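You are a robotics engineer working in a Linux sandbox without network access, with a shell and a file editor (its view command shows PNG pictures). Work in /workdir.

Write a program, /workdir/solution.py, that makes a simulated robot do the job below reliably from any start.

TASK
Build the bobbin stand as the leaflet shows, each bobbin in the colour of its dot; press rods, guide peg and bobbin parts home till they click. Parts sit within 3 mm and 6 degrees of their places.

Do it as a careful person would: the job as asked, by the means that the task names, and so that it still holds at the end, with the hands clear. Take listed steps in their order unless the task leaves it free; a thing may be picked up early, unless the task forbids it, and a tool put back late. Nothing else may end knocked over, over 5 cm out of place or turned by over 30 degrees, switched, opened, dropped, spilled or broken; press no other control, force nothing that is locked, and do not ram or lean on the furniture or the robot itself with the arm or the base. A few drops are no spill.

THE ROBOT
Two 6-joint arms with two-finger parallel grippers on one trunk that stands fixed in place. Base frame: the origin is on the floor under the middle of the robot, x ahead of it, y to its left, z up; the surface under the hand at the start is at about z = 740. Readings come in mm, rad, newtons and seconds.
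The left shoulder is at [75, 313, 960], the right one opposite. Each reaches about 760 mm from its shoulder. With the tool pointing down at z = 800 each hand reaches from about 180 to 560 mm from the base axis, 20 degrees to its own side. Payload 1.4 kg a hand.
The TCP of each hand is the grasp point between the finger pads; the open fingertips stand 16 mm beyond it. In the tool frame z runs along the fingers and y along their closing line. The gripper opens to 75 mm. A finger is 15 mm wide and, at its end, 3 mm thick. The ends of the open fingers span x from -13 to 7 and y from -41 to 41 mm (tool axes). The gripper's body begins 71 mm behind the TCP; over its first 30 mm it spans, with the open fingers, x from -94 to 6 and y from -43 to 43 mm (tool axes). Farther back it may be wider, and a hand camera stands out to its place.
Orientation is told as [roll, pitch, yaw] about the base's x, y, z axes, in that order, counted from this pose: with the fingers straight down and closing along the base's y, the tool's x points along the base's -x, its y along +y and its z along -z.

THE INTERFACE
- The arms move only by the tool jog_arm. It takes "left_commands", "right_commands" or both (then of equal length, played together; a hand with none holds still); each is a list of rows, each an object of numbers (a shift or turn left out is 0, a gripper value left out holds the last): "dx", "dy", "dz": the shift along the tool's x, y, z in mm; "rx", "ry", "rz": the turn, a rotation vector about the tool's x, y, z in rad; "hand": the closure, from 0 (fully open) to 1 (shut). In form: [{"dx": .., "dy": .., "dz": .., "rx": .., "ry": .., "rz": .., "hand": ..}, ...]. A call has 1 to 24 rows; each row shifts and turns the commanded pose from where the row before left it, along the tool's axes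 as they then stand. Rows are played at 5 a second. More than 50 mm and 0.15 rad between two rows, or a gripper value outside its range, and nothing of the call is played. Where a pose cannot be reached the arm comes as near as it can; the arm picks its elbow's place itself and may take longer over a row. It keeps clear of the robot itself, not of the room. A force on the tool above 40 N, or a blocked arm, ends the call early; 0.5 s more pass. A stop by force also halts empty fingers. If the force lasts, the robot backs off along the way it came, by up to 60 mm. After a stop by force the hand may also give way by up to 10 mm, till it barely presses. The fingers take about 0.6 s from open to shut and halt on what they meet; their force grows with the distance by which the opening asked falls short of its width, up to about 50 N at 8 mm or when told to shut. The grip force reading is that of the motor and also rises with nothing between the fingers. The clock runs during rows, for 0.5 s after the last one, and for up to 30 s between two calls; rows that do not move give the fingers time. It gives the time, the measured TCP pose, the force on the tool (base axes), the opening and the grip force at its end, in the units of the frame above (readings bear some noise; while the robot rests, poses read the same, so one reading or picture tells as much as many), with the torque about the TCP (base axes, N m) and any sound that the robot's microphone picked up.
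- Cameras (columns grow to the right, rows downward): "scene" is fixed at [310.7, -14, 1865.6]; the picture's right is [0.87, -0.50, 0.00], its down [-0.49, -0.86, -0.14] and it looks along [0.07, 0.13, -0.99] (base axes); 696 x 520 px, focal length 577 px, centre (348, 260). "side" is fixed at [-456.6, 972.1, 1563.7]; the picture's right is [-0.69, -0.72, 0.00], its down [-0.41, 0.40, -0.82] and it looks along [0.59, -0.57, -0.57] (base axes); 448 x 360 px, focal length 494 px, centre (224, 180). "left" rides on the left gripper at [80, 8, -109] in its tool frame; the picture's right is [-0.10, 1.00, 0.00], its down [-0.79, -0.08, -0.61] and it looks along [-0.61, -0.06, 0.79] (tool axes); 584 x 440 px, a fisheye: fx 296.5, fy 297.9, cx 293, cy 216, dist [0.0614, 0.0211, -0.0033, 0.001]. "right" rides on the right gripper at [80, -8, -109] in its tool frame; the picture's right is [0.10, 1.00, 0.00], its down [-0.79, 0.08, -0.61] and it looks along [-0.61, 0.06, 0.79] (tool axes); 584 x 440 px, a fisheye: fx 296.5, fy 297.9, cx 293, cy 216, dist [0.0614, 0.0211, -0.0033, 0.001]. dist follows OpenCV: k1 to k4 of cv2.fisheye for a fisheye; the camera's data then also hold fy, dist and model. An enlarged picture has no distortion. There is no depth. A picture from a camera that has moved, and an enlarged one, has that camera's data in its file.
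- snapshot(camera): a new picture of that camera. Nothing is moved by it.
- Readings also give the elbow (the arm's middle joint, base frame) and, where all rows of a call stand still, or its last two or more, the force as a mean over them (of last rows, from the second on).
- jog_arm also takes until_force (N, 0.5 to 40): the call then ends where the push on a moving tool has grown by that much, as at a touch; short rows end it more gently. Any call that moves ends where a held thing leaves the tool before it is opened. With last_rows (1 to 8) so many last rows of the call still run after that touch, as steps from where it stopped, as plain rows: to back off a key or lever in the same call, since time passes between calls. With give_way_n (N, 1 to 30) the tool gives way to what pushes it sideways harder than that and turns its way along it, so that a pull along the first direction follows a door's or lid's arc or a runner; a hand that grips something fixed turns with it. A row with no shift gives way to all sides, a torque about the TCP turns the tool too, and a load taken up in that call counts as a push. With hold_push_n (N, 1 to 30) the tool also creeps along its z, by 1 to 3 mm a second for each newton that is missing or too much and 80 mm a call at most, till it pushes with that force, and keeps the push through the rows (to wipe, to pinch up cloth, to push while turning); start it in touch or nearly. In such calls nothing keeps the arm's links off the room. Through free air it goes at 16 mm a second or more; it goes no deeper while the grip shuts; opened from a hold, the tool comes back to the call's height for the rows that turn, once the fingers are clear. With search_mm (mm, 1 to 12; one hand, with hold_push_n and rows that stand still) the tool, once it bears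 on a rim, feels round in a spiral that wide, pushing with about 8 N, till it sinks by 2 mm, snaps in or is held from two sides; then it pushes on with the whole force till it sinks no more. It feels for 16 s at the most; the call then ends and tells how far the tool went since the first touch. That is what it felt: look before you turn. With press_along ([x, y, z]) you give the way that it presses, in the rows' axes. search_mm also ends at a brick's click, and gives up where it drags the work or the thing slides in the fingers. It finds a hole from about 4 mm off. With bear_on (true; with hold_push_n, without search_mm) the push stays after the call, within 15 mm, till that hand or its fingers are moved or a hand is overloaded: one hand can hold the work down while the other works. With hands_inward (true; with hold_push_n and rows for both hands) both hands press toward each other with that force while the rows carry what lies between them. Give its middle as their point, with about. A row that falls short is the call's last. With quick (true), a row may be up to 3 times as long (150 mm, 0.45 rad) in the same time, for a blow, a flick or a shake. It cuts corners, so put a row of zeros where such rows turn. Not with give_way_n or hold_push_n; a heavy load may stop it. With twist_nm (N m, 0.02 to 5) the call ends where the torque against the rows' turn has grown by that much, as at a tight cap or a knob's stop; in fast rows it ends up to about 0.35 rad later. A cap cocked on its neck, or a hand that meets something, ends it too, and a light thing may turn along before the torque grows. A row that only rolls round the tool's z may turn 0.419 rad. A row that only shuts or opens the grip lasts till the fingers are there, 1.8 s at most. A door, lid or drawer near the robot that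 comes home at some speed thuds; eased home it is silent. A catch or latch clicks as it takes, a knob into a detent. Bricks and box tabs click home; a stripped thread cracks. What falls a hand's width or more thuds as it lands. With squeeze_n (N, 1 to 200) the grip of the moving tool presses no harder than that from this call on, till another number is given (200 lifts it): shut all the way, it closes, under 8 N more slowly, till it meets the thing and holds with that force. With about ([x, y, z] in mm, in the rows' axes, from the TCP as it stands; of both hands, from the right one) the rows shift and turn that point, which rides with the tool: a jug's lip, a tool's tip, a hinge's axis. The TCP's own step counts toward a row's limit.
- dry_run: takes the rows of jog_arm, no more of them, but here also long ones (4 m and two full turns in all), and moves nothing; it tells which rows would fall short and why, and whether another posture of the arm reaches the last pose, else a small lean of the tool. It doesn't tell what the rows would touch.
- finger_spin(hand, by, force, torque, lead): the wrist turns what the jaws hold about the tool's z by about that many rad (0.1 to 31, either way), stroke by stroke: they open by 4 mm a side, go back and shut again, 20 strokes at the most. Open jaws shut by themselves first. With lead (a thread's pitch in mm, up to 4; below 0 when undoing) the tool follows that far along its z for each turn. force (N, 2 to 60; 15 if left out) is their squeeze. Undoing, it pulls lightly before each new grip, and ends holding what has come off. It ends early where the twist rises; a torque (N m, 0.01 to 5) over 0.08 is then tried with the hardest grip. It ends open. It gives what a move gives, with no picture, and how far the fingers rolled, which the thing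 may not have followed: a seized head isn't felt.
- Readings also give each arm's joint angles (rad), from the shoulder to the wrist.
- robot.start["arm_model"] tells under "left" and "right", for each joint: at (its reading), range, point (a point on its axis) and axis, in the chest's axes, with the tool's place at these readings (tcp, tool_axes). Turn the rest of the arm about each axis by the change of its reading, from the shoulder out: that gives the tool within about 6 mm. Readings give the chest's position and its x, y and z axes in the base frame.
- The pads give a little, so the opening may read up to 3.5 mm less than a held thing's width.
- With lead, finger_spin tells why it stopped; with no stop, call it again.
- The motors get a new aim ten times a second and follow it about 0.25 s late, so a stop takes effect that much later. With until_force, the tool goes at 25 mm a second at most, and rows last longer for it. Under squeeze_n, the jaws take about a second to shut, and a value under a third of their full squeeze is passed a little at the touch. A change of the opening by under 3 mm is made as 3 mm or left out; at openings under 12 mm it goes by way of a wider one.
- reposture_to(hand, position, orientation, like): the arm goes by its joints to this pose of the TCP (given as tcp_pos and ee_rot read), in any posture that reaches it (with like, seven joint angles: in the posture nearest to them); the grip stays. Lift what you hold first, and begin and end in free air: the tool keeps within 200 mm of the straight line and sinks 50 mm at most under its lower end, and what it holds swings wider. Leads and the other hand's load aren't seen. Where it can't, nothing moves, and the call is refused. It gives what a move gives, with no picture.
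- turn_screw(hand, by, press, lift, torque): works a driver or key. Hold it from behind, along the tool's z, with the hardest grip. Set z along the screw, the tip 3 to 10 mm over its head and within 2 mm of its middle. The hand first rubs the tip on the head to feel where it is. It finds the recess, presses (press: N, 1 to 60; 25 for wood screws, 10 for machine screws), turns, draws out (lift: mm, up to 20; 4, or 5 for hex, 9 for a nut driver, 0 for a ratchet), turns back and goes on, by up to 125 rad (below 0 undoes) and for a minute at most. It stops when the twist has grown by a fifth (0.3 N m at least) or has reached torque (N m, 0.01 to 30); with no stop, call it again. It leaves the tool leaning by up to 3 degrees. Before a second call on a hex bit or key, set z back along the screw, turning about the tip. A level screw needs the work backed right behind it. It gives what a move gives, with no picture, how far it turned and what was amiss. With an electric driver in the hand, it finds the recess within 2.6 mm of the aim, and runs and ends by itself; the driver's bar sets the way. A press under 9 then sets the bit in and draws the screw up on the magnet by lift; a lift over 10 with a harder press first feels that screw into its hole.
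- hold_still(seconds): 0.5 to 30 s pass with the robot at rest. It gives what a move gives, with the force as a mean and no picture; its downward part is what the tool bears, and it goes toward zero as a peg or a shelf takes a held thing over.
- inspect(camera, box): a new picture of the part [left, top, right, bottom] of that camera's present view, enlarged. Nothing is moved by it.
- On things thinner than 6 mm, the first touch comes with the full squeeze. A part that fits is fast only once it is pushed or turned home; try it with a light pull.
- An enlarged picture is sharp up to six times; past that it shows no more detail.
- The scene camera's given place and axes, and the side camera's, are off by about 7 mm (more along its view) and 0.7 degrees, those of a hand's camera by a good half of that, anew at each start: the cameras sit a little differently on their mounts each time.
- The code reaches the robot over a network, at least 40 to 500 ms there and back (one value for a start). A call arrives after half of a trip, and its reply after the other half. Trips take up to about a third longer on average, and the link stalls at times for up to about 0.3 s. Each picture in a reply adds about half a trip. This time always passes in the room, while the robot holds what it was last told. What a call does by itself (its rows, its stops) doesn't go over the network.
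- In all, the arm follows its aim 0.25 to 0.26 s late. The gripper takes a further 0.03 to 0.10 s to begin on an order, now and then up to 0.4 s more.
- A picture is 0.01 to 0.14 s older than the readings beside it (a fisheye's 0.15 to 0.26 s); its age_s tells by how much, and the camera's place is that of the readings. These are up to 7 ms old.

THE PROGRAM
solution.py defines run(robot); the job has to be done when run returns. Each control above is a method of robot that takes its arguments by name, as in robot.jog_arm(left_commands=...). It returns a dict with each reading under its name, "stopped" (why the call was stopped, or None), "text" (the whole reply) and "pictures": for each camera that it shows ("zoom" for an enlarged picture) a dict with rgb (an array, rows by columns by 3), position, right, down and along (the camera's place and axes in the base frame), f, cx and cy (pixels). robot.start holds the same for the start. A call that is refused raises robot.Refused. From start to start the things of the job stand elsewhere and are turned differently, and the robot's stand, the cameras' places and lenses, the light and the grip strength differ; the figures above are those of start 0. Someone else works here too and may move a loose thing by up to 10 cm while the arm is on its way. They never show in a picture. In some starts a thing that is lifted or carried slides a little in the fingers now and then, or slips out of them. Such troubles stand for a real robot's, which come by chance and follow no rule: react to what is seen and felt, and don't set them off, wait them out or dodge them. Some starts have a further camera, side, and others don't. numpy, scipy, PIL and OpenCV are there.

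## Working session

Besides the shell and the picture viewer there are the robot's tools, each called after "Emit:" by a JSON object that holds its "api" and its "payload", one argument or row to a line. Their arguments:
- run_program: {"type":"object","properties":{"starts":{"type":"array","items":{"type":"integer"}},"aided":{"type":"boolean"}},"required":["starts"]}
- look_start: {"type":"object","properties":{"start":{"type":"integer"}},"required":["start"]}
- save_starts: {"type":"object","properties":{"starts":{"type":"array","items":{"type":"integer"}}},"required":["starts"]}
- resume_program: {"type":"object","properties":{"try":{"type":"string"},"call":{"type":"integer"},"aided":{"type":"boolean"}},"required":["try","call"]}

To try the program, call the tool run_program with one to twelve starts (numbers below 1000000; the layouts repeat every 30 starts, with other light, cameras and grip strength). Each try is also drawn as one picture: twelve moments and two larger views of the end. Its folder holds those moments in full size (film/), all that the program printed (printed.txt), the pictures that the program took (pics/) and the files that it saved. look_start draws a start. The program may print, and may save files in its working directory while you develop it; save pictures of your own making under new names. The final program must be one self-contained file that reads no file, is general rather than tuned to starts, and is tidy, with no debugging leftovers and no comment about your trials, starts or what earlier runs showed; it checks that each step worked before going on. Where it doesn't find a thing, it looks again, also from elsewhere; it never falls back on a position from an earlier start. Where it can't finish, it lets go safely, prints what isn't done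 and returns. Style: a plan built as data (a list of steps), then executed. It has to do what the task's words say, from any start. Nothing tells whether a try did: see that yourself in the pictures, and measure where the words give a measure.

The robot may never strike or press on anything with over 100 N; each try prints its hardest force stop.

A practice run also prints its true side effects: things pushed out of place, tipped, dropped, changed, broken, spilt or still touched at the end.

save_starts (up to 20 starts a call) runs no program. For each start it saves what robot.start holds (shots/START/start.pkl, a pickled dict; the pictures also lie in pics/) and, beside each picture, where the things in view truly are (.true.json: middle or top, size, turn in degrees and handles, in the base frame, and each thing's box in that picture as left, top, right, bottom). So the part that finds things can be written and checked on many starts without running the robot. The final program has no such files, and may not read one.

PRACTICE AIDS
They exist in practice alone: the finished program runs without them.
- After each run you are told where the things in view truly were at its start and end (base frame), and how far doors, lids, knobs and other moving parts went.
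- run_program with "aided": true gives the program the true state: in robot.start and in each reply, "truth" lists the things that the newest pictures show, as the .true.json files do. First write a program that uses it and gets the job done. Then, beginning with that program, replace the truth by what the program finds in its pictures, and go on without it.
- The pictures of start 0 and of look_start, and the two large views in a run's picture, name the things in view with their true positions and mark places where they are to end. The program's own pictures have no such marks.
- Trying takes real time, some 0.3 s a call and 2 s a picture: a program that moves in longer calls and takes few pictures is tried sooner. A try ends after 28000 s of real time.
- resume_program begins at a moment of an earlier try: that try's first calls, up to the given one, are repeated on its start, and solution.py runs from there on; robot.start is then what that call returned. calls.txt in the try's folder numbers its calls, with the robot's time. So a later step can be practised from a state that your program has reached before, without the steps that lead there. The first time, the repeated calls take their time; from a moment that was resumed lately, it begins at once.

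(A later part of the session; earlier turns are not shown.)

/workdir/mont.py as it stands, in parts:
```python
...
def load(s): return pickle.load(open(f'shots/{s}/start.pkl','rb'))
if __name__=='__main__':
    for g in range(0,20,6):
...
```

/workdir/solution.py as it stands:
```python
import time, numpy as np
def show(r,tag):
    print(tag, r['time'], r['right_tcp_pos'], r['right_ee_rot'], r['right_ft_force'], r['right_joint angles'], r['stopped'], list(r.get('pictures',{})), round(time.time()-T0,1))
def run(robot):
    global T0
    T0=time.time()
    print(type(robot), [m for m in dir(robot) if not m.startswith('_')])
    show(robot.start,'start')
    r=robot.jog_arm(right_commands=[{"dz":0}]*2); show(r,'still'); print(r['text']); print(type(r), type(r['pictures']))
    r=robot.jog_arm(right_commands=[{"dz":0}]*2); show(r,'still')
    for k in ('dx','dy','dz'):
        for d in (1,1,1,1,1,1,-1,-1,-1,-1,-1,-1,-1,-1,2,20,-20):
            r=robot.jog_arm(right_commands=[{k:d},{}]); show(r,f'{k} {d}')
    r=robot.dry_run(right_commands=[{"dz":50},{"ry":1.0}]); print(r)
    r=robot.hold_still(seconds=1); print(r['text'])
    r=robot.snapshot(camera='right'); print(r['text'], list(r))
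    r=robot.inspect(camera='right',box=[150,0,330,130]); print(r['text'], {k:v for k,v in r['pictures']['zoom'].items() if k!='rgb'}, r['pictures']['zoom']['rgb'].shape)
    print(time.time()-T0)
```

```bash
mkdir -p /workdir/dev; cd /workdir; cat > dev/base.py <<'EOF'
import numpy as np, cv2, pickle, time
from scipy.spatial.transform import Rotation
np.set_printoptions(precision=3, suppress=True, linewidth=170)
UP=np.array([0.,0.,1.])
DOWN_AXES=np.diag([-1.,1.,-1.])
def rot(v): return cv2.Rodrigues(np.asarray(v,float))[0]
def rotvec(R): return Rotation.from_matrix(R).as_rotvec()
def pose(R,p):
    T=np.eye(4); T[:3,:3]=R; T[:3,3]=p; return T
def inv(T): return pose(T[:3,:3].T,-T[:3,:3].T@T[:3,3])
def unit(v): v=np.asarray(v,float); return v/np.linalg.norm(v)
LO=np.array([-2.583,-1.536,0.035,-1.536,0.035,-2.059]); HI=np.array([3.019,2.059,3.054,1.536,3.107,2.059])
L1,L2,KINK,L3,L4,OFF=264.0,252.24,0.24019,74.0,166.3,44.0
def fk(s,q):
    az=-s*q[0]; er=np.array([np.cos(az),np.sin(az),0])
    d=lambda a: np.sin(a)*er+np.cos(a)*UP
    ph=q[1]+q[2]+q[3]; u=d(ph); v=d(ph-np.pi/2)
    W=np.array([60,300*s,960.])+20*er+L1*d(q[1])+L2*d(q[1]+q[2]-KINK)+L3*u
    z=rot(v*s*(q[4]-np.pi/2))@u; x=rot(-z*s*q[5])@(-v)
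    return pose(np.c_[x,np.cross(z,x),z],W+L4*z+OFF*x)
def ik(s,T):
    x,z=T[:3,0],T[:3,2]; W=T[:3,3]-L4*z-OFF*x-np.array([60,300*s,960.])
    az=np.arctan2(W[1],W[0]); er=np.array([np.cos(az),np.sin(az),0]); el=np.cross(UP,er)
    ph=np.arctan2(z@er,z[2])%(2*np.pi); u=np.sin(ph)*er+np.cos(ph)*UP; v=-np.cos(ph)*er+np.sin(ph)*UP
    q5=np.pi/2+s*np.arctan2(z@np.cross(v,u),z@u)
    q6=-s*np.arctan2(x@np.cross(z,-v),x@-v)
    P=W-L3*u-20*er; r,h=P@er,P[2]
    c=(r*r+h*h-L1*L1-L2*L2)/(2*L1*L2)
    if abs(c)>1: return None
    e=np.arccos(c); q2=np.arctan2(r,h)-np.arctan2(L2*np.sin(e),L1+L2*np.cos(e)); q3=e+KINK
    return np.array([-s*az,q2,q3,ph-q2-q3,q5,q6])
def margin(q): return -1 if q is None else min((q-LO).min(),(HI-q).min(),q[2]-KINK-0.1)
def tool(p,yaw=0.,tilt=0.,roll=0.):
    "yaw: direction the camera looks to; tilt>0: fingers lean forward, camera sinks"
    return pose(rot([0,0,yaw])@rot([0,-tilt,0])@rot([roll,0,0])@DOWN_AXES,p)
class Arm:
    def __init__(s,robot,name):
        s.robot=robot; s.name=name; s.s=1 if name=='left' else -1; s.take(robot.start)
    def take(s,r):
        s.r=r; s.T=pose(Rotation.from_euler('xyz',r[s.name+'_ee_rot']).as_matrix()@DOWN_AXES,r[s.name+'_tcp_pos'])
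        s.q=np.delete(np.array(r[s.name+'_joint angles']),2); s.F=np.array(r[s.name+'_ft_force']); s.w=r[s.name+'_grip_width']; return r
    def jog(s,rows,**k): return s.take(s.robot.jog_arm(**{s.name+'_commands':rows},**k))
    def rows(s,Ts,T0=None):
        out=[]; A=s.T if T0 is None else T0
        for B in Ts:
            D=inv(A)@B; out.append(dict(zip(('dx','dy','dz','rx','ry','rz'),map(float,np.r_[D[:3,3],rotvec(D[:3,:3])])))); A=B
        return out
    def line(s,T,step=40,ang=0.13,still=1,**k):
        d=T[:3,3]-s.T[:3,3]; w=rotvec(T[:3,:3]@s.T[:3,:3].T); n=int(max(np.linalg.norm(d)/step,np.linalg.norm(w)/ang))+1
        R=s.rows([pose(rot(w*i/n)@s.T[:3,:3],s.T[:3,3]+d*i/n) for i in range(1,n+1)])+[{}]*still
        for i in range(0,len(R),24):
            r=s.jog(R[i:i+24],**k)
            if r['stopped']: print('STOPPED',r['stopped']); break
        return r
    def joint(s,T,still=2):
        q1=ik(s.s,T); q0=ik(s.s,s.T); assert margin(q1)>0,(q1,T)
        for n in range(1,99):
            R=s.rows([fk(s.s,q0+(q1-q0)*i/n) for i in range(1,n+1)])
            if all(np.linalg.norm([r['dx'],r['dy'],r['dz']])<45 and np.linalg.norm([r['rx'],r['ry'],r['rz']])<0.14 for r in R): break
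        R+=[{}]*still
        for i in range(0,len(R),24):
            r=s.jog(R[i:i+24])
            if r['stopped']: print('STOPPED',r['stopped']); break
        return r
    def show(s,tag=''):
        print(tag,s.r['time'],s.T[:3,3],np.array(s.r[s.name+'_ee_rot']),'F',s.F,'w',s.w,s.r[s.name+'_finger_force'],s.r['stopped'],s.r.get('sound',''))
def project(c,P):
    X=(np.asarray(P,float)-c['position'])@np.c_[c['right'],c['down'],c['along']]
    if 'dist' in c:
        r=np.hypot(X[...,0],X[...,1]); t=np.arctan2(r,X[...,2]); k=c['dist']; t2=t*t
        td=t*(1+t2*(k[0]+t2*(k[1]+t2*(k[2]+t2*k[3]))))/np.maximum(r,1e-9)
        return np.stack([c['cx']+c['f']*td*X[...,0],c['cy']+c['fy']*td*X[...,1]],-1)
    return np.stack([c['cx']+c['f']*X[...,0]/X[...,2],c['cy']+c['f']*X[...,1]/X[...,2]],-1)
EOF
cat > dev/t1.py <<'EOF'
exec(open('dev/base.py').read())
for st in (0,3,7,12):
  d=pickle.load(open(f'shots/{st}/start.pkl','rb'))
  for n,s in (('left',1),('right',-1)):
    m=d['arm_model'][n]; q=np.delete(m['at'],2); T=fk(s,q)
    print(T[:3,3]-m['tcp']-[0,0,960], np.abs(T[:3,:3]-np.array(m['tool_axes'])).max(), np.abs(T[:3,:3]-np.array(m['tool_axes']).T).max(), ik(s,T)-q)
    c=d['pictures'][n]; C=inv(T)@pose(np.c_[c['right'],c['down'],c['along']],c['position']); print(C[:3,3],C[:3,:3].T.ravel(),c['f'],c['fy'],c['cx'],c['cy'],c['dist'],c['rgb'].shape)
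EOF
python3 dev/t1.py
cat > dev/e1.py <<'EOF'
def run(robot):
    L,R=Arm(robot,'left'),Arm(robot,'right'); log=[]
    def snap(a,tag,pts=()):
        r=robot.snapshot(camera=a.name); c=r['pictures'][a.name]; log.append((tag,a.r,c))
        for p,h in pts:
            u=project(c,p); b=[int(u[0]-h),int(u[1]-h),int(u[0]+h),int(u[1]+h)]
            try: log.append((tag,a.r,robot.inspect(camera=a.name,box=b)['pictures']['zoom']))
            except Exception as e: print(e)
    L.joint(tool([300,500,860],0.3,0.0)); snap(L,'L1',[([293,523,760],70),([374,483,760],70)])
    L.joint(tool([300,470,830],0.3,0.8)); snap(L,'L2',[([293,523,760],80),([374,483,760],70)])
    L.joint(tool([330,400,815],-0.3,1.0)); snap(L,'L3',[([343,375,760],80),([452,365,760],60)])
    R.joint(tool([250,-150,860],0.,0.0)); snap(R,'R1',[([209,-136,763],70),([246,-190,755],70),([235,-80,763],70)])
    R.joint(tool([250,-150,840],1.3,0.6)); snap(R,'R2',[([209,-136,763],80),([246,-190,755],80),([235,-80,763],70)])
    R.joint(tool([320,-200,860],0.,0.6)); snap(R,'R3',[([327,-198,756],140),([450,-155,820],90),([450,-155,890],40)])
    pickle.dump(log,open('log.pkl','wb'))
EOF
cat dev/base.py dev/e1.py > solution.py
```

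```text
[-0.022  0.017  0.036] 0.0002577979538190061 0.00011812843299304915 [ 0.  0. -0.  0.  0.  0.]
[  80.7      7.6   -110.177] [-0.096  0.995  0.    -0.786 -0.076 -0.613 -0.61  -0.059  0.79 ] 296.5 297.9 293.0 216.0 [ 0.061  0.021 -0.003  0.001] (440, 584, 3)
[ 0.028 -0.022 -0.047] 0.0007011706695458172 0.0001296869291847638 [-0.  0.  0. -0.  0. -0.]
[  79.409   -8.892 -108.984] [ 0.099  0.995  0.001 -0.786  0.078 -0.613 -0.61   0.06   0.79 ] 296.5 297.9 293.0 216.0 [ 0.061  0.021 -0.003  0.001] (440, 584, 3)
[-0.048  0.015  0.006] 0.006115487370784661 8.863767774348365e-05 [ 0. -0.  0.  0.  0.  0.]
[  79.635    7.434 -110.22 ] [-0.096  0.995 -0.002 -0.789 -0.077 -0.61  -0.607 -0.057  0.792] 296.5 297.9 293.0 216.0 [ 0.061  0.021 -0.003  0.001] (440, 584, 3)
[-0.064  0.048 -0.004] 0.002033830991204711 0.00015467732348789618 [-0. -0.  0. -0.  0. -0.]
[  78.918   -6.977 -108.615] [ 0.099  0.995 -0.002 -0.788  0.077 -0.611 -0.608  0.062  0.792] 296.5 297.9 293.0 216.0 [ 0.061  0.021 -0.003  0.001] (440, 584, 3)
[-0.026  0.012  0.016] 0.014094425233770694 9.856245942159512e-05 [ 0.  0.  0. -0.  0.  0.]
[  79.57     8.261 -110.309] [-0.098  0.995 -0.    -0.787 -0.077 -0.612 -0.609 -0.059  0.791] 296.5 297.9 293.0 216.0 [ 0.061  0.021 -0.003  0.001] (440, 584, 3)
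[ 0.008 -0.003  0.029] 0.0065481422191211855 0.00014307302651920747 [ 0. -0.  0. -0.  0. -0.]
[  80.342   -6.163 -108.66 ] [ 0.097  0.995 -0.    -0.787  0.077 -0.612 -0.609  0.06   0.791] 296.5 297.9 293.0 216.0 [ 0.061  0.021 -0.003  0.001] (440, 584, 3)
[ 0.033 -0.018  0.058] 0.019418311679012305 0.00016842256894047253 [ 0. -0.  0. -0.  0.  0.]
[  80.023    8.145 -110.143] [-0.098  0.995 -0.001 -0.788 -0.078 -0.611 -0.608 -0.059  0.792] 296.5 297.9 293.0 216.0 [ 0.061  0.021 -0.003  0.001] (440, 584, 3)
[ 0.028 -0.052 -0.004] 0.004037670495022731 9.159336700536279e-05 [ 0.  0. -0.  0.  0.  0.]
[  81.038   -6.871 -108.983] [ 0.097  0.995 -0.001 -0.788  0.077 -0.611 -0.608  0.06   0.792] 296.5 297.9 293.0 216.0 [ 0.061  0.021 -0.003  0.001] (440, 584, 3)
```

Emit:
{"api": "run_program", "payload": {
  "starts": [0]
}}

```text
start 0: the program ran to its end; ended at 15 s after 27 calls; force stops 0; side effects: none; picture: runs/004_start0/film.png
truly, at the start (base frame, mm): bobbin stand plank middle [374.0, 146.0, 755.0], turned -52.0 degrees; orange bobbin whorl middle [218.0, 581.0, 760.0], turned -97.0 degrees; teal bobbin whorl middle [452.0, 365.0, 760.0], turned 131.0 degrees; purple bobbin whorl middle [293.0, 523.0, 760.0], turned 179.0 degrees; beech top rail middle [327.0, -198.0, 756.0], turned -79.0 degrees; white guide peg middle [246.0, -190.0, 755.0], turned -118.0 degrees; steel bobbin rod middle [452.0, -105.0, 820.0], turned -93.0 degrees; orange bobbin core middle [209.0, -136.0, 763.0], turned -130.0 degrees; orange bobbin end middle [374.0, 483.0, 761.0], turned -168.0 degrees; steel bobbin rod middle [450.0, -155.0, 820.0], turned -93.0 degrees; teal bobbin core middle [395.0, -145.0, 763.0], turned -146.0 degrees; teal bobbin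 end middle [417.0, 582.0, 761.0], turned -177.0 degrees; steel bobbin rod middle [447.0, -205.0, 820.0], turned -93.0 degrees; purple bobbin core middle [235.0, -80.0, 763.0], turned -91.0 degrees; purple bobbin end middle [343.0, 375.0, 761.0], turned -180.0 degrees; bobbin end tray middle [348.0, 483.0, 748.0], turned -97.0 degrees
truly, at the end (base frame, mm): bobbin stand plank middle [374.0, 146.0, 755.0], turned -52.0 degrees; orange bobbin whorl middle [218.0, 581.0, 760.0], turned -97.0 degrees; teal bobbin whorl middle [452.0, 365.0, 760.0], turned 131.0 degrees; purple bobbin whorl middle [293.0, 523.0, 760.0], turned 179.0 degrees; beech top rail middle [327.0, -198.0, 756.0], turned -79.0 degrees; white guide peg middle [246.0, -190.0, 755.0], turned -118.0 degrees; steel bobbin rod middle [452.0, -105.0, 820.0], turned -93.0 degrees; orange bobbin core middle [209.0, -136.0, 763.0], turned -130.0 degrees; orange bobbin end middle [374.0, 483.0, 761.0], turned -168.0 degrees; steel bobbin rod middle [450.0, -155.0, 820.0], turned -93.0 degrees; teal bobbin core middle [395.0, -145.0, 763.0], turned -146.0 degrees; teal bobbin end middle [417.0, 582.0, 761.0], turned -177.0 degrees; steel bobbin rod middle [447.0, -205.0, 820.0], turned -93.0 degrees; purple bobbin core middle [235.0, -80.0, 763.0], turned -91.0 degrees; purple bobbin end middle [343.0, 375.0, 761.0], turned -180.0 degrees; bobbin end tray middle [348.0, 483.0, 748.0], turned -97.0 degrees
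-63 is not a number from 0 to 440
-78 is not a number from 0 to 440
```

```bash
cd /workdir; ls runs/004_start0 runs/004_start0/pics | tr '\n' ' '; cat > sheet.py <<'EOF'
import sys, cv2, numpy as np, glob
def sheet(ims,out,cols=3,w=None,labels=None):
    w=w or 1500//cols
    T=[]
    for i,im in enumerate(ims):
        h=int(im.shape[0]*w/im.shape[1]); t=cv2.resize(im,(w,h),interpolation=cv2.INTER_AREA if w<im.shape[1] else cv2.INTER_CUBIC)
        if labels: cv2.putText(t,str(labels[i]),(4,16),0,0.5,(0,255,255),1,cv2.LINE_AA)
        T.append(t)
    rows=[]
    for i in range(0,len(T),cols):
        r=T[i:i+cols]; H=max(t.shape[0] for t in r)
        r=[np.pad(t,((0,H-t.shape[0]),(0,0),(0,0))) for t in r]+[np.zeros((H,w,3),np.uint8)]*(cols-len(r))
        rows.append(np.hstack(r))
    cv2.imwrite(out,np.vstack(rows))
if __name__=='__main__':
    fs=sys.argv[3:]
    sheet([cv2.imread(f) for f in fs],sys.argv[1],int(sys.argv[2]),labels=[f.split('/')[-1][:-4] for f in fs])
EOF
F=($(ls runs/004_start0/pics/0[0-9][0-9]_*.png | grep -v 000_)); python3 sheet.py pics/a.png 3 ${F[@]:0:9}; python3 sheet.py pics/b.png 3 ${F[@]:9}
```

```text
runs/004_start0: calls.txt film film.png log.pkl pics printed.txt solution.py  runs/004_start0/pics: 000_left.json 000_left.png 000_right.json 000_right.png 000_scene.json 000_scene.png 000_side.json 000_side.png 002_left.json 002_left.png 003_zoom.json 003_zoom.png 004_zoom.json 004_zoom.png 006_left.json 006_left.png 007_zoom.json 007_zoom.png 008_zoom.json 008_zoom.png 010_left.json 010_left.png 012_zoom.json 012_zoom.png 013_zoom.json 013_zoom.png 015_right.json 015_right.png 016_zoom.json 016_zoom.png 017_zoom.json 017_zoom.png 018_zoom.json 018_zoom.png 021_right.json 021_right.png 022_zoom.json 022_zoom.png 023_zoom.json 023_zoom.png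 025_right.json 025_right.png 026_zoom.json 026_zoom.png 027_zoom.json 027_zoom.png 
```

View /workdir/pics/a.png

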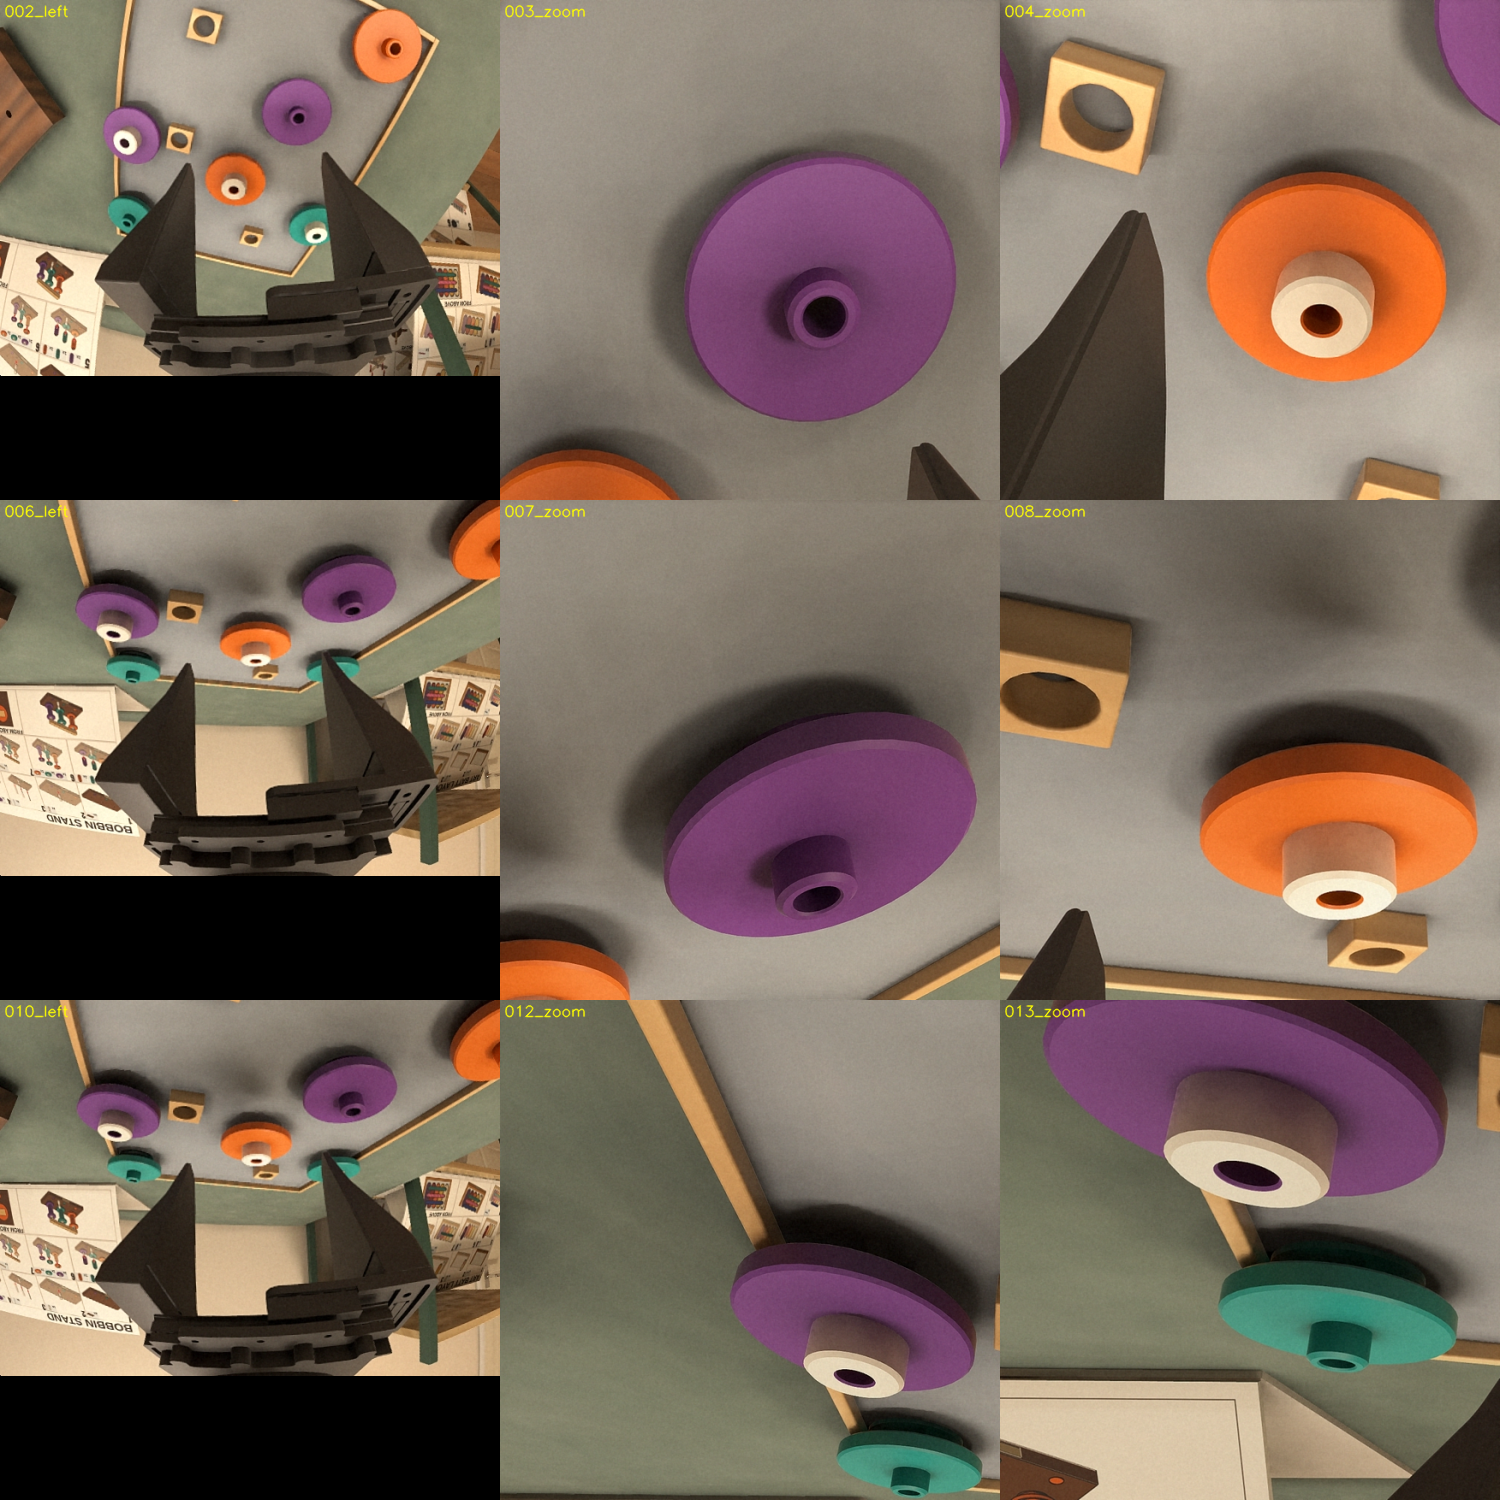

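View /workdir/pics/b.png

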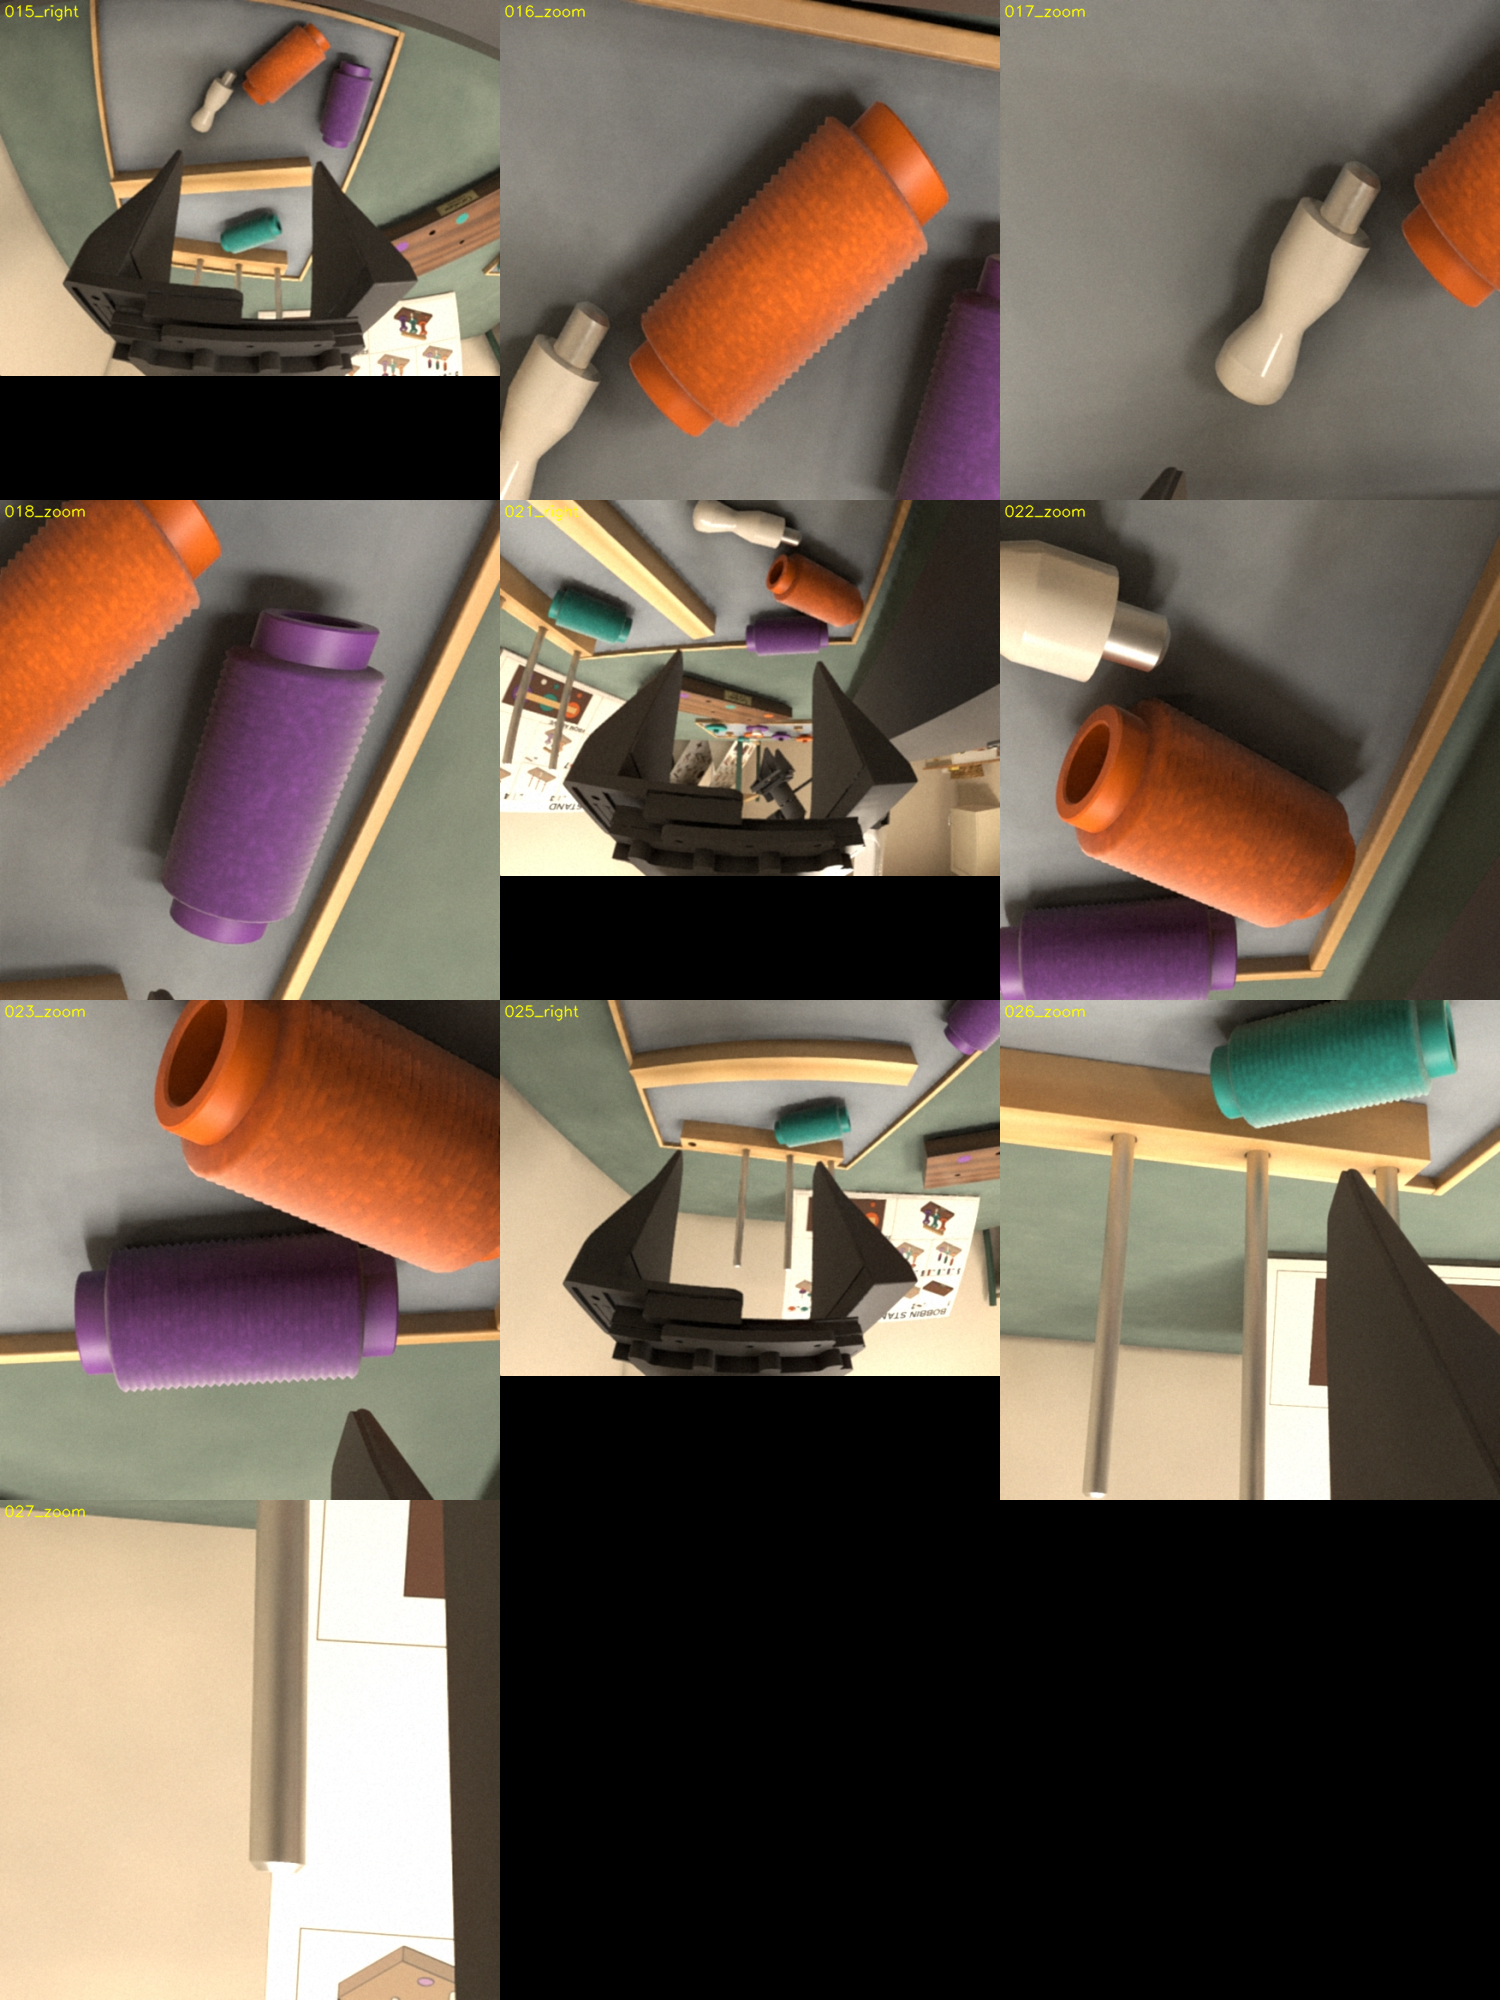

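```bash
cd /workdir; cat > dev/t2.py <<'EOF'
exec(open('dev/base.py').read())
log=pickle.load(open('runs/004_start0/log.pkl','rb'))
seen=set()
for tag,r,c in log:
    n='left' if tag[0]=='L' else 'right'
    if tag in seen: continue
    seen.add(tag)
    print(tag,r[n+'_tcp_pos'],r[n+'_ee_rot'],r[n+'_joint angles'],r[n+'_ft_force'],r['stopped'],[k for k in r if not k.startswith(('left_','right_','chest','pict','text','time'))])
    T=pose(Rotation.from_euler('xyz',r[n+'_ee_rot']).as_matrix()@DOWN_AXES,r[n+'_tcp_pos'])
    C=inv(T)@pose(np.c_[c['right'],c['down'],c['along']],c['position']); print('   ',C[:3,3],C[:3,:3].T.ravel())
    if tag=='L3': print(r['text'])
print(ik(1,tool([330,400,815],-0.3,1.0)))
EOF
python3 dev/t2.py; cat runs/004_start0/calls.txt | tr '\n' ';'
```

```text
L1 [299.7, 501.0, 861.2] [0.002, -0.004, 0.299] [-0.649, 0.398, 0.0, 1.829, 0.911, 1.571, -0.351] [-0.5, -0.3, 0.3] None ['stopped', "left joints allow a turn about the tool's z of"]
    [  80.68     7.959 -110.108] [-0.097  0.995  0.001 -0.787 -0.076 -0.613 -0.61  -0.06   0.79 ]
L2 [304.9, 478.0, 826.2] [-0.016, -0.649, 0.323] [-0.721, 0.005, 0.0, 2.588, -0.058, 1.319, -0.325] [0.5, 1.2, -1.2] None ['stopped', 'left hand out of reach, approached as far as the arm can', "left joints allow a turn about the tool's z of"]
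    [  79.738    7.919 -110.212] [-0.097  0.995 -0.    -0.785 -0.076 -0.615 -0.612 -0.059  0.789]
L3 [304.8, 477.3, 825.8] [-0.021, -0.653, 0.325] [-0.723, 0.003, 0.0, 2.594, -0.061, 1.312, -0.325] [0.1, -0.1, -0.4] None ['stopped', 'left hand out of reach, approached as far as the arm can', "left joints allow a turn about the tool's z of"]
    [  79.896    7.944 -110.284] [-0.097  0.995  0.001 -0.787 -0.076 -0.612 -0.609 -0.061  0.791]
time: 5.0
left_tcp_pos: [304.8, 477.3, 825.8]
left_ee_rot: [-0.021, -0.653, 0.325]
left_ft_force: [0.1, -0.1, -0.4]
left_wrist_torque: [0.02, -0.02, -0.01]
left_grip_width: 75.0
left_finger_force: 0.1
left_joint angles: [-0.723, 0.003, 0.0, 2.594, -0.061, 1.312, -0.325]
left_elbow: [75.8, 314.0, 1224.1]
left hand out of reach, approached as far as the arm can: row 1 (row 1: the arm would meet the robot's body; short by 14.0 mm and 0.105 rad)
right_tcp_pos: [264.1, -69.0, 969.2]
right_ee_rot: [0.002, 0.0, 0.002]
right_ft_force: [0.7, 0.4, -0.3]
right_wrist_torque: [0.0, 0.01, -0.01]
right_grip_width: 75.0
right_finger_force: 0.2
right_joint angles: [0.749, 0.255, 0.0, 1.581, 1.306, 1.569, 0.747]
right_elbow: [123.1, -241.1, 1214.9]
left joints allow a turn about the tool's z of: [1.745, -2.443]
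chest position: [0.1, 0.1, 960.2]
chest axes: [[1.0, 0.0, 0.0], [0.0, 1.0, 0.0], [0.0, 0.0, 1.0]]
R1 [250.2, -149.7, 860.6] [-0.002, 0.002, 0.002] [0.571, 0.141, 0.0, 2.168, 0.834, 1.571, 0.571] [1.3, 0.8, 0.1] None ['stopped', "right joints allow a turn about the tool's z of"]
    [  79.534   -8.659 -108.624] [ 0.097  0.995  0.001 -0.786  0.077 -0.614 -0.611  0.059  0.789]
R2 [250.2, -150.2, 839.3] [0.0, -0.597, 1.297] [0.497, -0.215, 0.0, 2.662, 0.251, 1.157, -0.703] [0.6, -0.6, 0.0] None ['stopped', "right joints allow a turn about the tool's z of"]
    [  81.235   -8.321 -109.51 ] [ 0.099  0.995  0.002 -0.787  0.079 -0.612 -0.609  0.059  0.791]
R3 [317.9, -200.2, 859.0] [0.004, -0.6, 0.001] [0.459, -0.183, 0.0, 2.56, 0.213, 1.82, 0.386] [-0.8, -0.1, -0.6] None ['stopped', "right joints allow a turn about the tool's z of"]
    [  80.003   -9.039 -108.566] [ 0.099  0.995  0.001 -0.786  0.079 -0.613 -0.61   0.061  0.79 ]
[-0.701  0.095  2.811 -0.463  0.783 -0.701]
1 1.6 s jog_arm;2 1.7 s snapshot;3 1.8 s inspect;4 1.9 s inspect;5 3.8 s jog_arm;6 3.9 s snapshot;7 4.0 s inspect;8 4.1 s inspect;9 5.0 s jog_arm;10 5.0 s snapshot;11 5.2 s inspect;12 5.3 s inspect;13 7.2 s jog_arm;14 7.2 s snapshot;15 7.4 s inspect;16 7.5 s inspect;17 7.6 s inspect;18 10.9 s jog_arm;19 11.0 s snapshot;20 11.1 s inspect;21 11.3 s inspect;22 14.6 s jog_arm;23 14.7 s snapshot;24 14.9 s inspect;25 15.0 s inspect;
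```

```bash
cd /workdir
cat > dev/e2.py <<'EOF'
def run(robot):
    A={n:Arm(robot,n) for n in ('left','right')}; log=[]
    P=[t for t in robot.start['truth'] if 'plank' in t['name']][0]
    rng=np.random.default_rng(1); Rp=rot([0,0,np.radians(P['yaw'])]); c0=np.array(P['centre'])+[0,0,15]
    def park(a): a.joint(fk(a.s,np.array([-0.9,0.1,1.6,1.3,1.57,-0.3])))
    for a in A.values(): park(a)
    sc=robot.start['pictures']['scene']; u=project(sc,c0); h=sc['f']*165/np.linalg.norm(c0-sc['position'])
    log.append(('scene',None,robot.inspect(camera='scene',box=[int(u[0]-h),int(u[1]-h),int(u[0]+h),int(u[1]+h)])['pictures']['zoom']))
    t0=time.time(); tp=0
    for n,a in A.items():
        k=0
        while k<36:
            az=np.arctan2(c0[1]-300*a.s,c0[0]-60)
            T=tool([0,0,0],az+rng.uniform(-1.5,1.5),rng.uniform(-0.3,0.9),rng.uniform(-.2,.2))
            ray=T[:3,:3]@[-np.sin(0.3),0,np.cos(0.3)]
            cam=c0+Rp@[rng.uniform(-50,50),rng.uniform(-30,30),0]-ray*rng.uniform(200,320)
            T[:3,3]=cam-T[:3,:3]@[80,0,-109]
            q=ik(a.s,T)
            if margin(q)<0.1 or T[2,3]<830 or cam[2]<850 or np.hypot(cam[0]-60,cam[1]-300*a.s)<190 or T[0,3]>480: continue
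            k+=1
            up=a.T.copy()
            r=a.joint(T,still=3); t=time.time()
            c=robot.snapshot(camera=n)['pictures'][n]; tp+=time.time()-t
            log.append((n,r,c))
            if k%6==0: log.append((n+'zoom',r,robot.inspect(camera=n,box=[143,0,443,300])['pictures']['zoom']))
        park(a)
    print('time',time.time()-t0,'pics',tp)
    pickle.dump((P,log),open('log.pkl','wb'))
EOF
cat dev/base.py dev/e2.py > solution.py
```

```text
(no output)
```

Emit:
{"api": "run_program", "payload": {
  "starts": [0,1,2],
  "aided": true
}}

```text
start 0: the program ran to its end; ended at 243 s after 162 calls; force stops 0; side effects: none; picture: runs/005_start0/film.png
truly, at the start (base frame, mm): bobbin stand plank middle [374.0, 146.0, 755.0], turned -52.0 degrees; orange bobbin whorl middle [218.0, 581.0, 760.0], turned -97.0 degrees; teal bobbin whorl middle [452.0, 365.0, 760.0], turned 131.0 degrees; purple bobbin whorl middle [293.0, 523.0, 760.0], turned 179.0 degrees; beech top rail middle [327.0, -198.0, 756.0], turned -79.0 degrees; white guide peg middle [246.0, -190.0, 755.0], turned -118.0 degrees; steel bobbin rod middle [452.0, -105.0, 820.0], turned -93.0 degrees; orange bobbin core middle [209.0, -136.0, 763.0], turned -130.0 degrees; orange bobbin end middle [374.0, 483.0, 761.0], turned -168.0 degrees; steel bobbin rod middle [450.0, -155.0, 820.0], turned -93.0 degrees; teal bobbin core middle [395.0, -145.0, 763.0], turned -146.0 degrees; teal bobbin end middle [417.0, 582.0, 761.0], turned -177.0 degrees; steel bobbin rod middle [447.0, -205.0, 820.0], turned -93.0 degrees; purple bobbin core middle [235.0, -80.0, 763.0], turned -91.0 degrees; purple bobbin end middle [343.0, 375.0, 761.0], turned -180.0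 degrees; bobbin end tray middle [348.0, 483.0, 748.0], turned -97.0 degrees
truly, at the end (base frame, mm): bobbin stand plank middle [374.0, 146.0, 755.0], turned -52.0 degrees; orange bobbin whorl middle [218.0, 581.0, 760.0], turned -97.0 degrees; teal bobbin whorl middle [452.0, 365.0, 760.0], turned 131.0 degrees; purple bobbin whorl middle [293.0, 523.0, 760.0], turned 179.0 degrees; beech top rail middle [327.0, -198.0, 756.0], turned -79.0 degrees; white guide peg middle [246.0, -190.0, 755.0], turned -118.0 degrees; steel bobbin rod middle [452.0, -105.0, 820.0], turned -93.0 degrees; orange bobbin core middle [209.0, -136.0, 763.0], turned -130.0 degrees; orange bobbin end middle [374.0, 483.0, 761.0], turned -168.0 degrees; steel bobbin rod middle [450.0, -155.0, 820.0], turned -93.0 degrees; teal bobbin core middle [395.0, -145.0, 763.0], turned -146.0 degrees; teal bobbin end middle [417.0, 582.0, 761.0], turned -177.0 degrees; steel bobbin rod middle [447.0, -205.0, 820.0], turned -93.0 degrees; purple bobbin core middle [235.0, -80.0, 763.0], turned -91.0 degrees; purple bobbin end middle [343.0, 375.0, 761.0], turned -180.0 degrees; bobbin end tray middle [348.0, 483.0, 748.0], turned -97.0 degrees
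STOPPED stopped in row 12 (right hand): the arm was blocked (forearm on something outside); the commanded pose is now the measured one
STOPPED stopped in row 20 (right hand): the arm was blocked (forearm on something outside); the commanded pose is now the measured one
time 232.1537733078003 pics 55.697911977767944

start 1: the program ran to its end; ended at 283 s after 162 calls; force stops 0; side effects: none; picture: runs/005_start1/film.png
truly, at the start (base frame, mm): bobbin stand plank middle [396.0, 42.0, 755.0], turned -10.0 degrees; orange bobbin whorl middle [259.0, 385.0, 760.0], turned 134.0 degrees; teal bobbin whorl middle [469.0, 257.0, 760.0], turned -60.0 degrees; purple bobbin whorl middle [392.0, 418.0, 760.0], turned 74.0 degrees; beech top rail middle [423.0, -306.0, 756.0], turned -82.0 degrees; white guide peg middle [456.0, -302.0, 755.0], turned 153.0 degrees; steel bobbin rod middle [506.0, -213.0, 820.0], turned -82.0 degrees; orange bobbin core middle [277.0, -320.0, 763.0], turned 5.0 degrees; orange bobbin end middle [537.0, 468.0, 761.0], turned 154.0 degrees; steel bobbin rod middle [513.0, -263.0, 820.0], turned -82.0 degrees; teal bobbin core middle [368.0, -266.0, 763.0], turned 106.0 degrees; teal bobbin end middle [502.0, 378.0, 761.0], turned -83.0 degrees; steel bobbin rod middle [520.0, -312.0, 820.0], turned -82.0 degrees; purple bobbin core middle [260.0, -239.0, 762.0], turned 23.0 degrees; purple bobbin end middle [379.0, 282.0, 761.0], turned -173.0 degrees; bobbin end tray middle [399.0, 340.0, 748.0], turned -83.0 degrees
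truly, at the end (base frame, mm): bobbin stand plank middle [396.0, 42.0, 755.0], turned -10.0 degrees; orange bobbin whorl middle [259.0, 385.0, 760.0], turned 134.0 degrees; teal bobbin whorl middle [469.0, 257.0, 760.0], turned -60.0 degrees; purple bobbin whorl middle [392.0, 418.0, 760.0], turned 74.0 degrees; beech top rail middle [423.0, -306.0, 756.0], turned -82.0 degrees; white guide peg middle [456.0, -302.0, 755.0], turned 153.0 degrees; steel bobbin rod middle [506.0, -213.0, 820.0], turned -82.0 degrees; orange bobbin core middle [277.0, -320.0, 763.0], turned 5.0 degrees; orange bobbin end middle [537.0, 468.0, 761.0], turned 154.0 degrees; steel bobbin rod middle [513.0, -263.0, 820.0], turned -82.0 degrees; teal bobbin core middle [368.0, -266.0, 763.0], turned 106.0 degrees; teal bobbin end middle [502.0, 378.0, 761.0], turned -83.0 degrees; steel bobbin rod middle [520.0, -312.0, 820.0], turned -82.0 degrees; purple bobbin core middle [260.0, -239.0, 762.0], turned 23.0 degrees; purple bobbin end middle [379.0, 282.0, 761.0], turned -173.0 degrees; bobbin core tray middle [398.0, -309.0, 755.0], turned -82.0 degrees
STOPPED stopped in row 9 (right hand): the arm was blocked; the commanded pose is now the measured one
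STOPPED stopped in row 18 (right hand): the arm was blocked; the commanded pose is now the measured one
time 250.39594841003418 pics 63.712127685546875

start 2: the program ran to its end; ended at 240 s after 161 calls; force stops 0; side effects: none; picture: runs/005_start2/film.png
truly, at the start (base frame, mm): bobbin stand plank middle [440.0, 106.0, 755.0], turned 113.0 degrees; orange bobbin whorl middle [258.0, 510.0, 760.0], turned -171.0 degrees; teal bobbin whorl middle [496.0, 384.0, 760.0], turned -89.0 degrees; purple bobbin whorl middle [408.0, 543.0, 760.0], turned -91.0 degrees; beech top rail middle [397.0, -233.0, 756.0], turned 86.0 degrees; white guide peg middle [423.0, -88.0, 761.0], turned -111.0 degrees; steel bobbin rod middle [509.0, -136.0, 820.0], turned -91.0 degrees; orange bobbin core middle [313.0, -162.0, 763.0], turned -31.0 degrees; orange bobbin end middle [259.0, 353.0, 761.0], turned -67.0 degrees; steel bobbin rod middle [508.0, -186.0, 820.0], turned -91.0 degrees; teal bobbin core middle [263.0, -258.0, 763.0], turned -121.0 degrees; teal bobbin end middle [407.0, 450.0, 761.0], turned -32.0 degrees; steel bobbin rod middle [507.0, -236.0, 820.0], turned -91.0 degrees; purple bobbin core middle [270.0, -130.0, 763.0], turned 5.0 degrees; purple bobbin end middle [406.0, 344.0, 761.0], turned -78.0 degrees; bobbin end tray middle [390.0, 442.0, 748.0], turned -89.0 degrees
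truly, at the end (base frame, mm): bobbin stand plank middle [440.0, 106.0, 755.0], turned 113.0 degrees; orange bobbin whorl middle [258.0, 510.0, 760.0], turned -171.0 degrees; teal bobbin whorl middle [496.0, 384.0, 760.0], turned -89.0 degrees; purple bobbin whorl middle [408.0, 543.0, 760.0], turned -91.0 degrees; beech top rail middle [397.0, -233.0, 756.0], turned 86.0 degrees; white guide peg middle [423.0, -88.0, 761.0], turned -111.0 degrees; steel bobbin rod middle [509.0, -136.0, 820.0], turned -91.0 degrees; orange bobbin core middle [313.0, -162.0, 763.0], turned -31.0 degrees; orange bobbin end middle [259.0, 353.0, 761.0], turned -67.0 degrees; steel bobbin rod middle [508.0, -186.0, 820.0], turned -91.0 degrees; teal bobbin core middle [263.0, -258.0, 763.0], turned -121.0 degrees; teal bobbin end middle [407.0, 450.0, 761.0], turned -32.0 degrees; steel bobbin rod middle [507.0, -236.0, 820.0], turned -91.0 degrees; purple bobbin core middle [270.0, -130.0, 763.0], turned 5.0 degrees; purple bobbin end middle [406.0, 344.0, 761.0], turned -78.0 degrees; bobbin end tray middle [390.0, 442.0, 748.0], turned -89.0 degrees
STOPPED stopped in row 6 (right hand): the arm was blocked (forearm on something outside); the commanded pose is now the measured one
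STOPPED stopped in row 21 (right hand): the arm was blocked; the commanded pose is now the measured one
time 225.8421139717102 pics 54.90407633781433
```

```bash
ls /workdir/runs
```

```text
002_start0
003_start0
004_start0
005_start0
005_start1
005_start2
```

```bash
cd /workdir
cat > dev/t3.py <<'EOF'
exec(open('dev/base.py').read())
from sheet import sheet
ims=[]
for s in range(3):
    P,log=pickle.load(open(f'runs/005_start{s}/log.pkl','rb'))
    c=log[0][2]; print(c['f'])
    Rp=rot([0,0,np.radians(P['yaw'])]); c0=np.array(P['centre'])+[0,0,15]
    X,Y=np.meshgrid(np.arange(-160,160,.25),-np.arange(-85,85,.25))
    u=project(c,np.stack([X,Y,0*X],-1)@Rp.T+c0).astype(np.float32)-0.5
    im=cv2.remap(c['rgb'],u[...,0],u[...,1],cv2.INTER_CUBIC); ims.append(im[...,::-1])
    if s==0:
        for k in (1,5,9,20): ims.append(log[k][2]['rgb'][...,::-1])
cv2.imwrite('pics/a.png',ims[0])
sheet(ims[1:],'pics/b.png',3)
EOF
PYTHONPATH=. python3 dev/t3.py
```

```text
Traceback (most recent call last):
  File "/workdir/dev/t3.py", line 1, in <module>
    exec(open('dev/base.py').read())
    ~~~~^^^^^^^^^^^^^^^^^^^^^^^^^^^^
  File "<string>", line 1, in <module>
ModuleNotFoundError: No module named 'cv2'
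```

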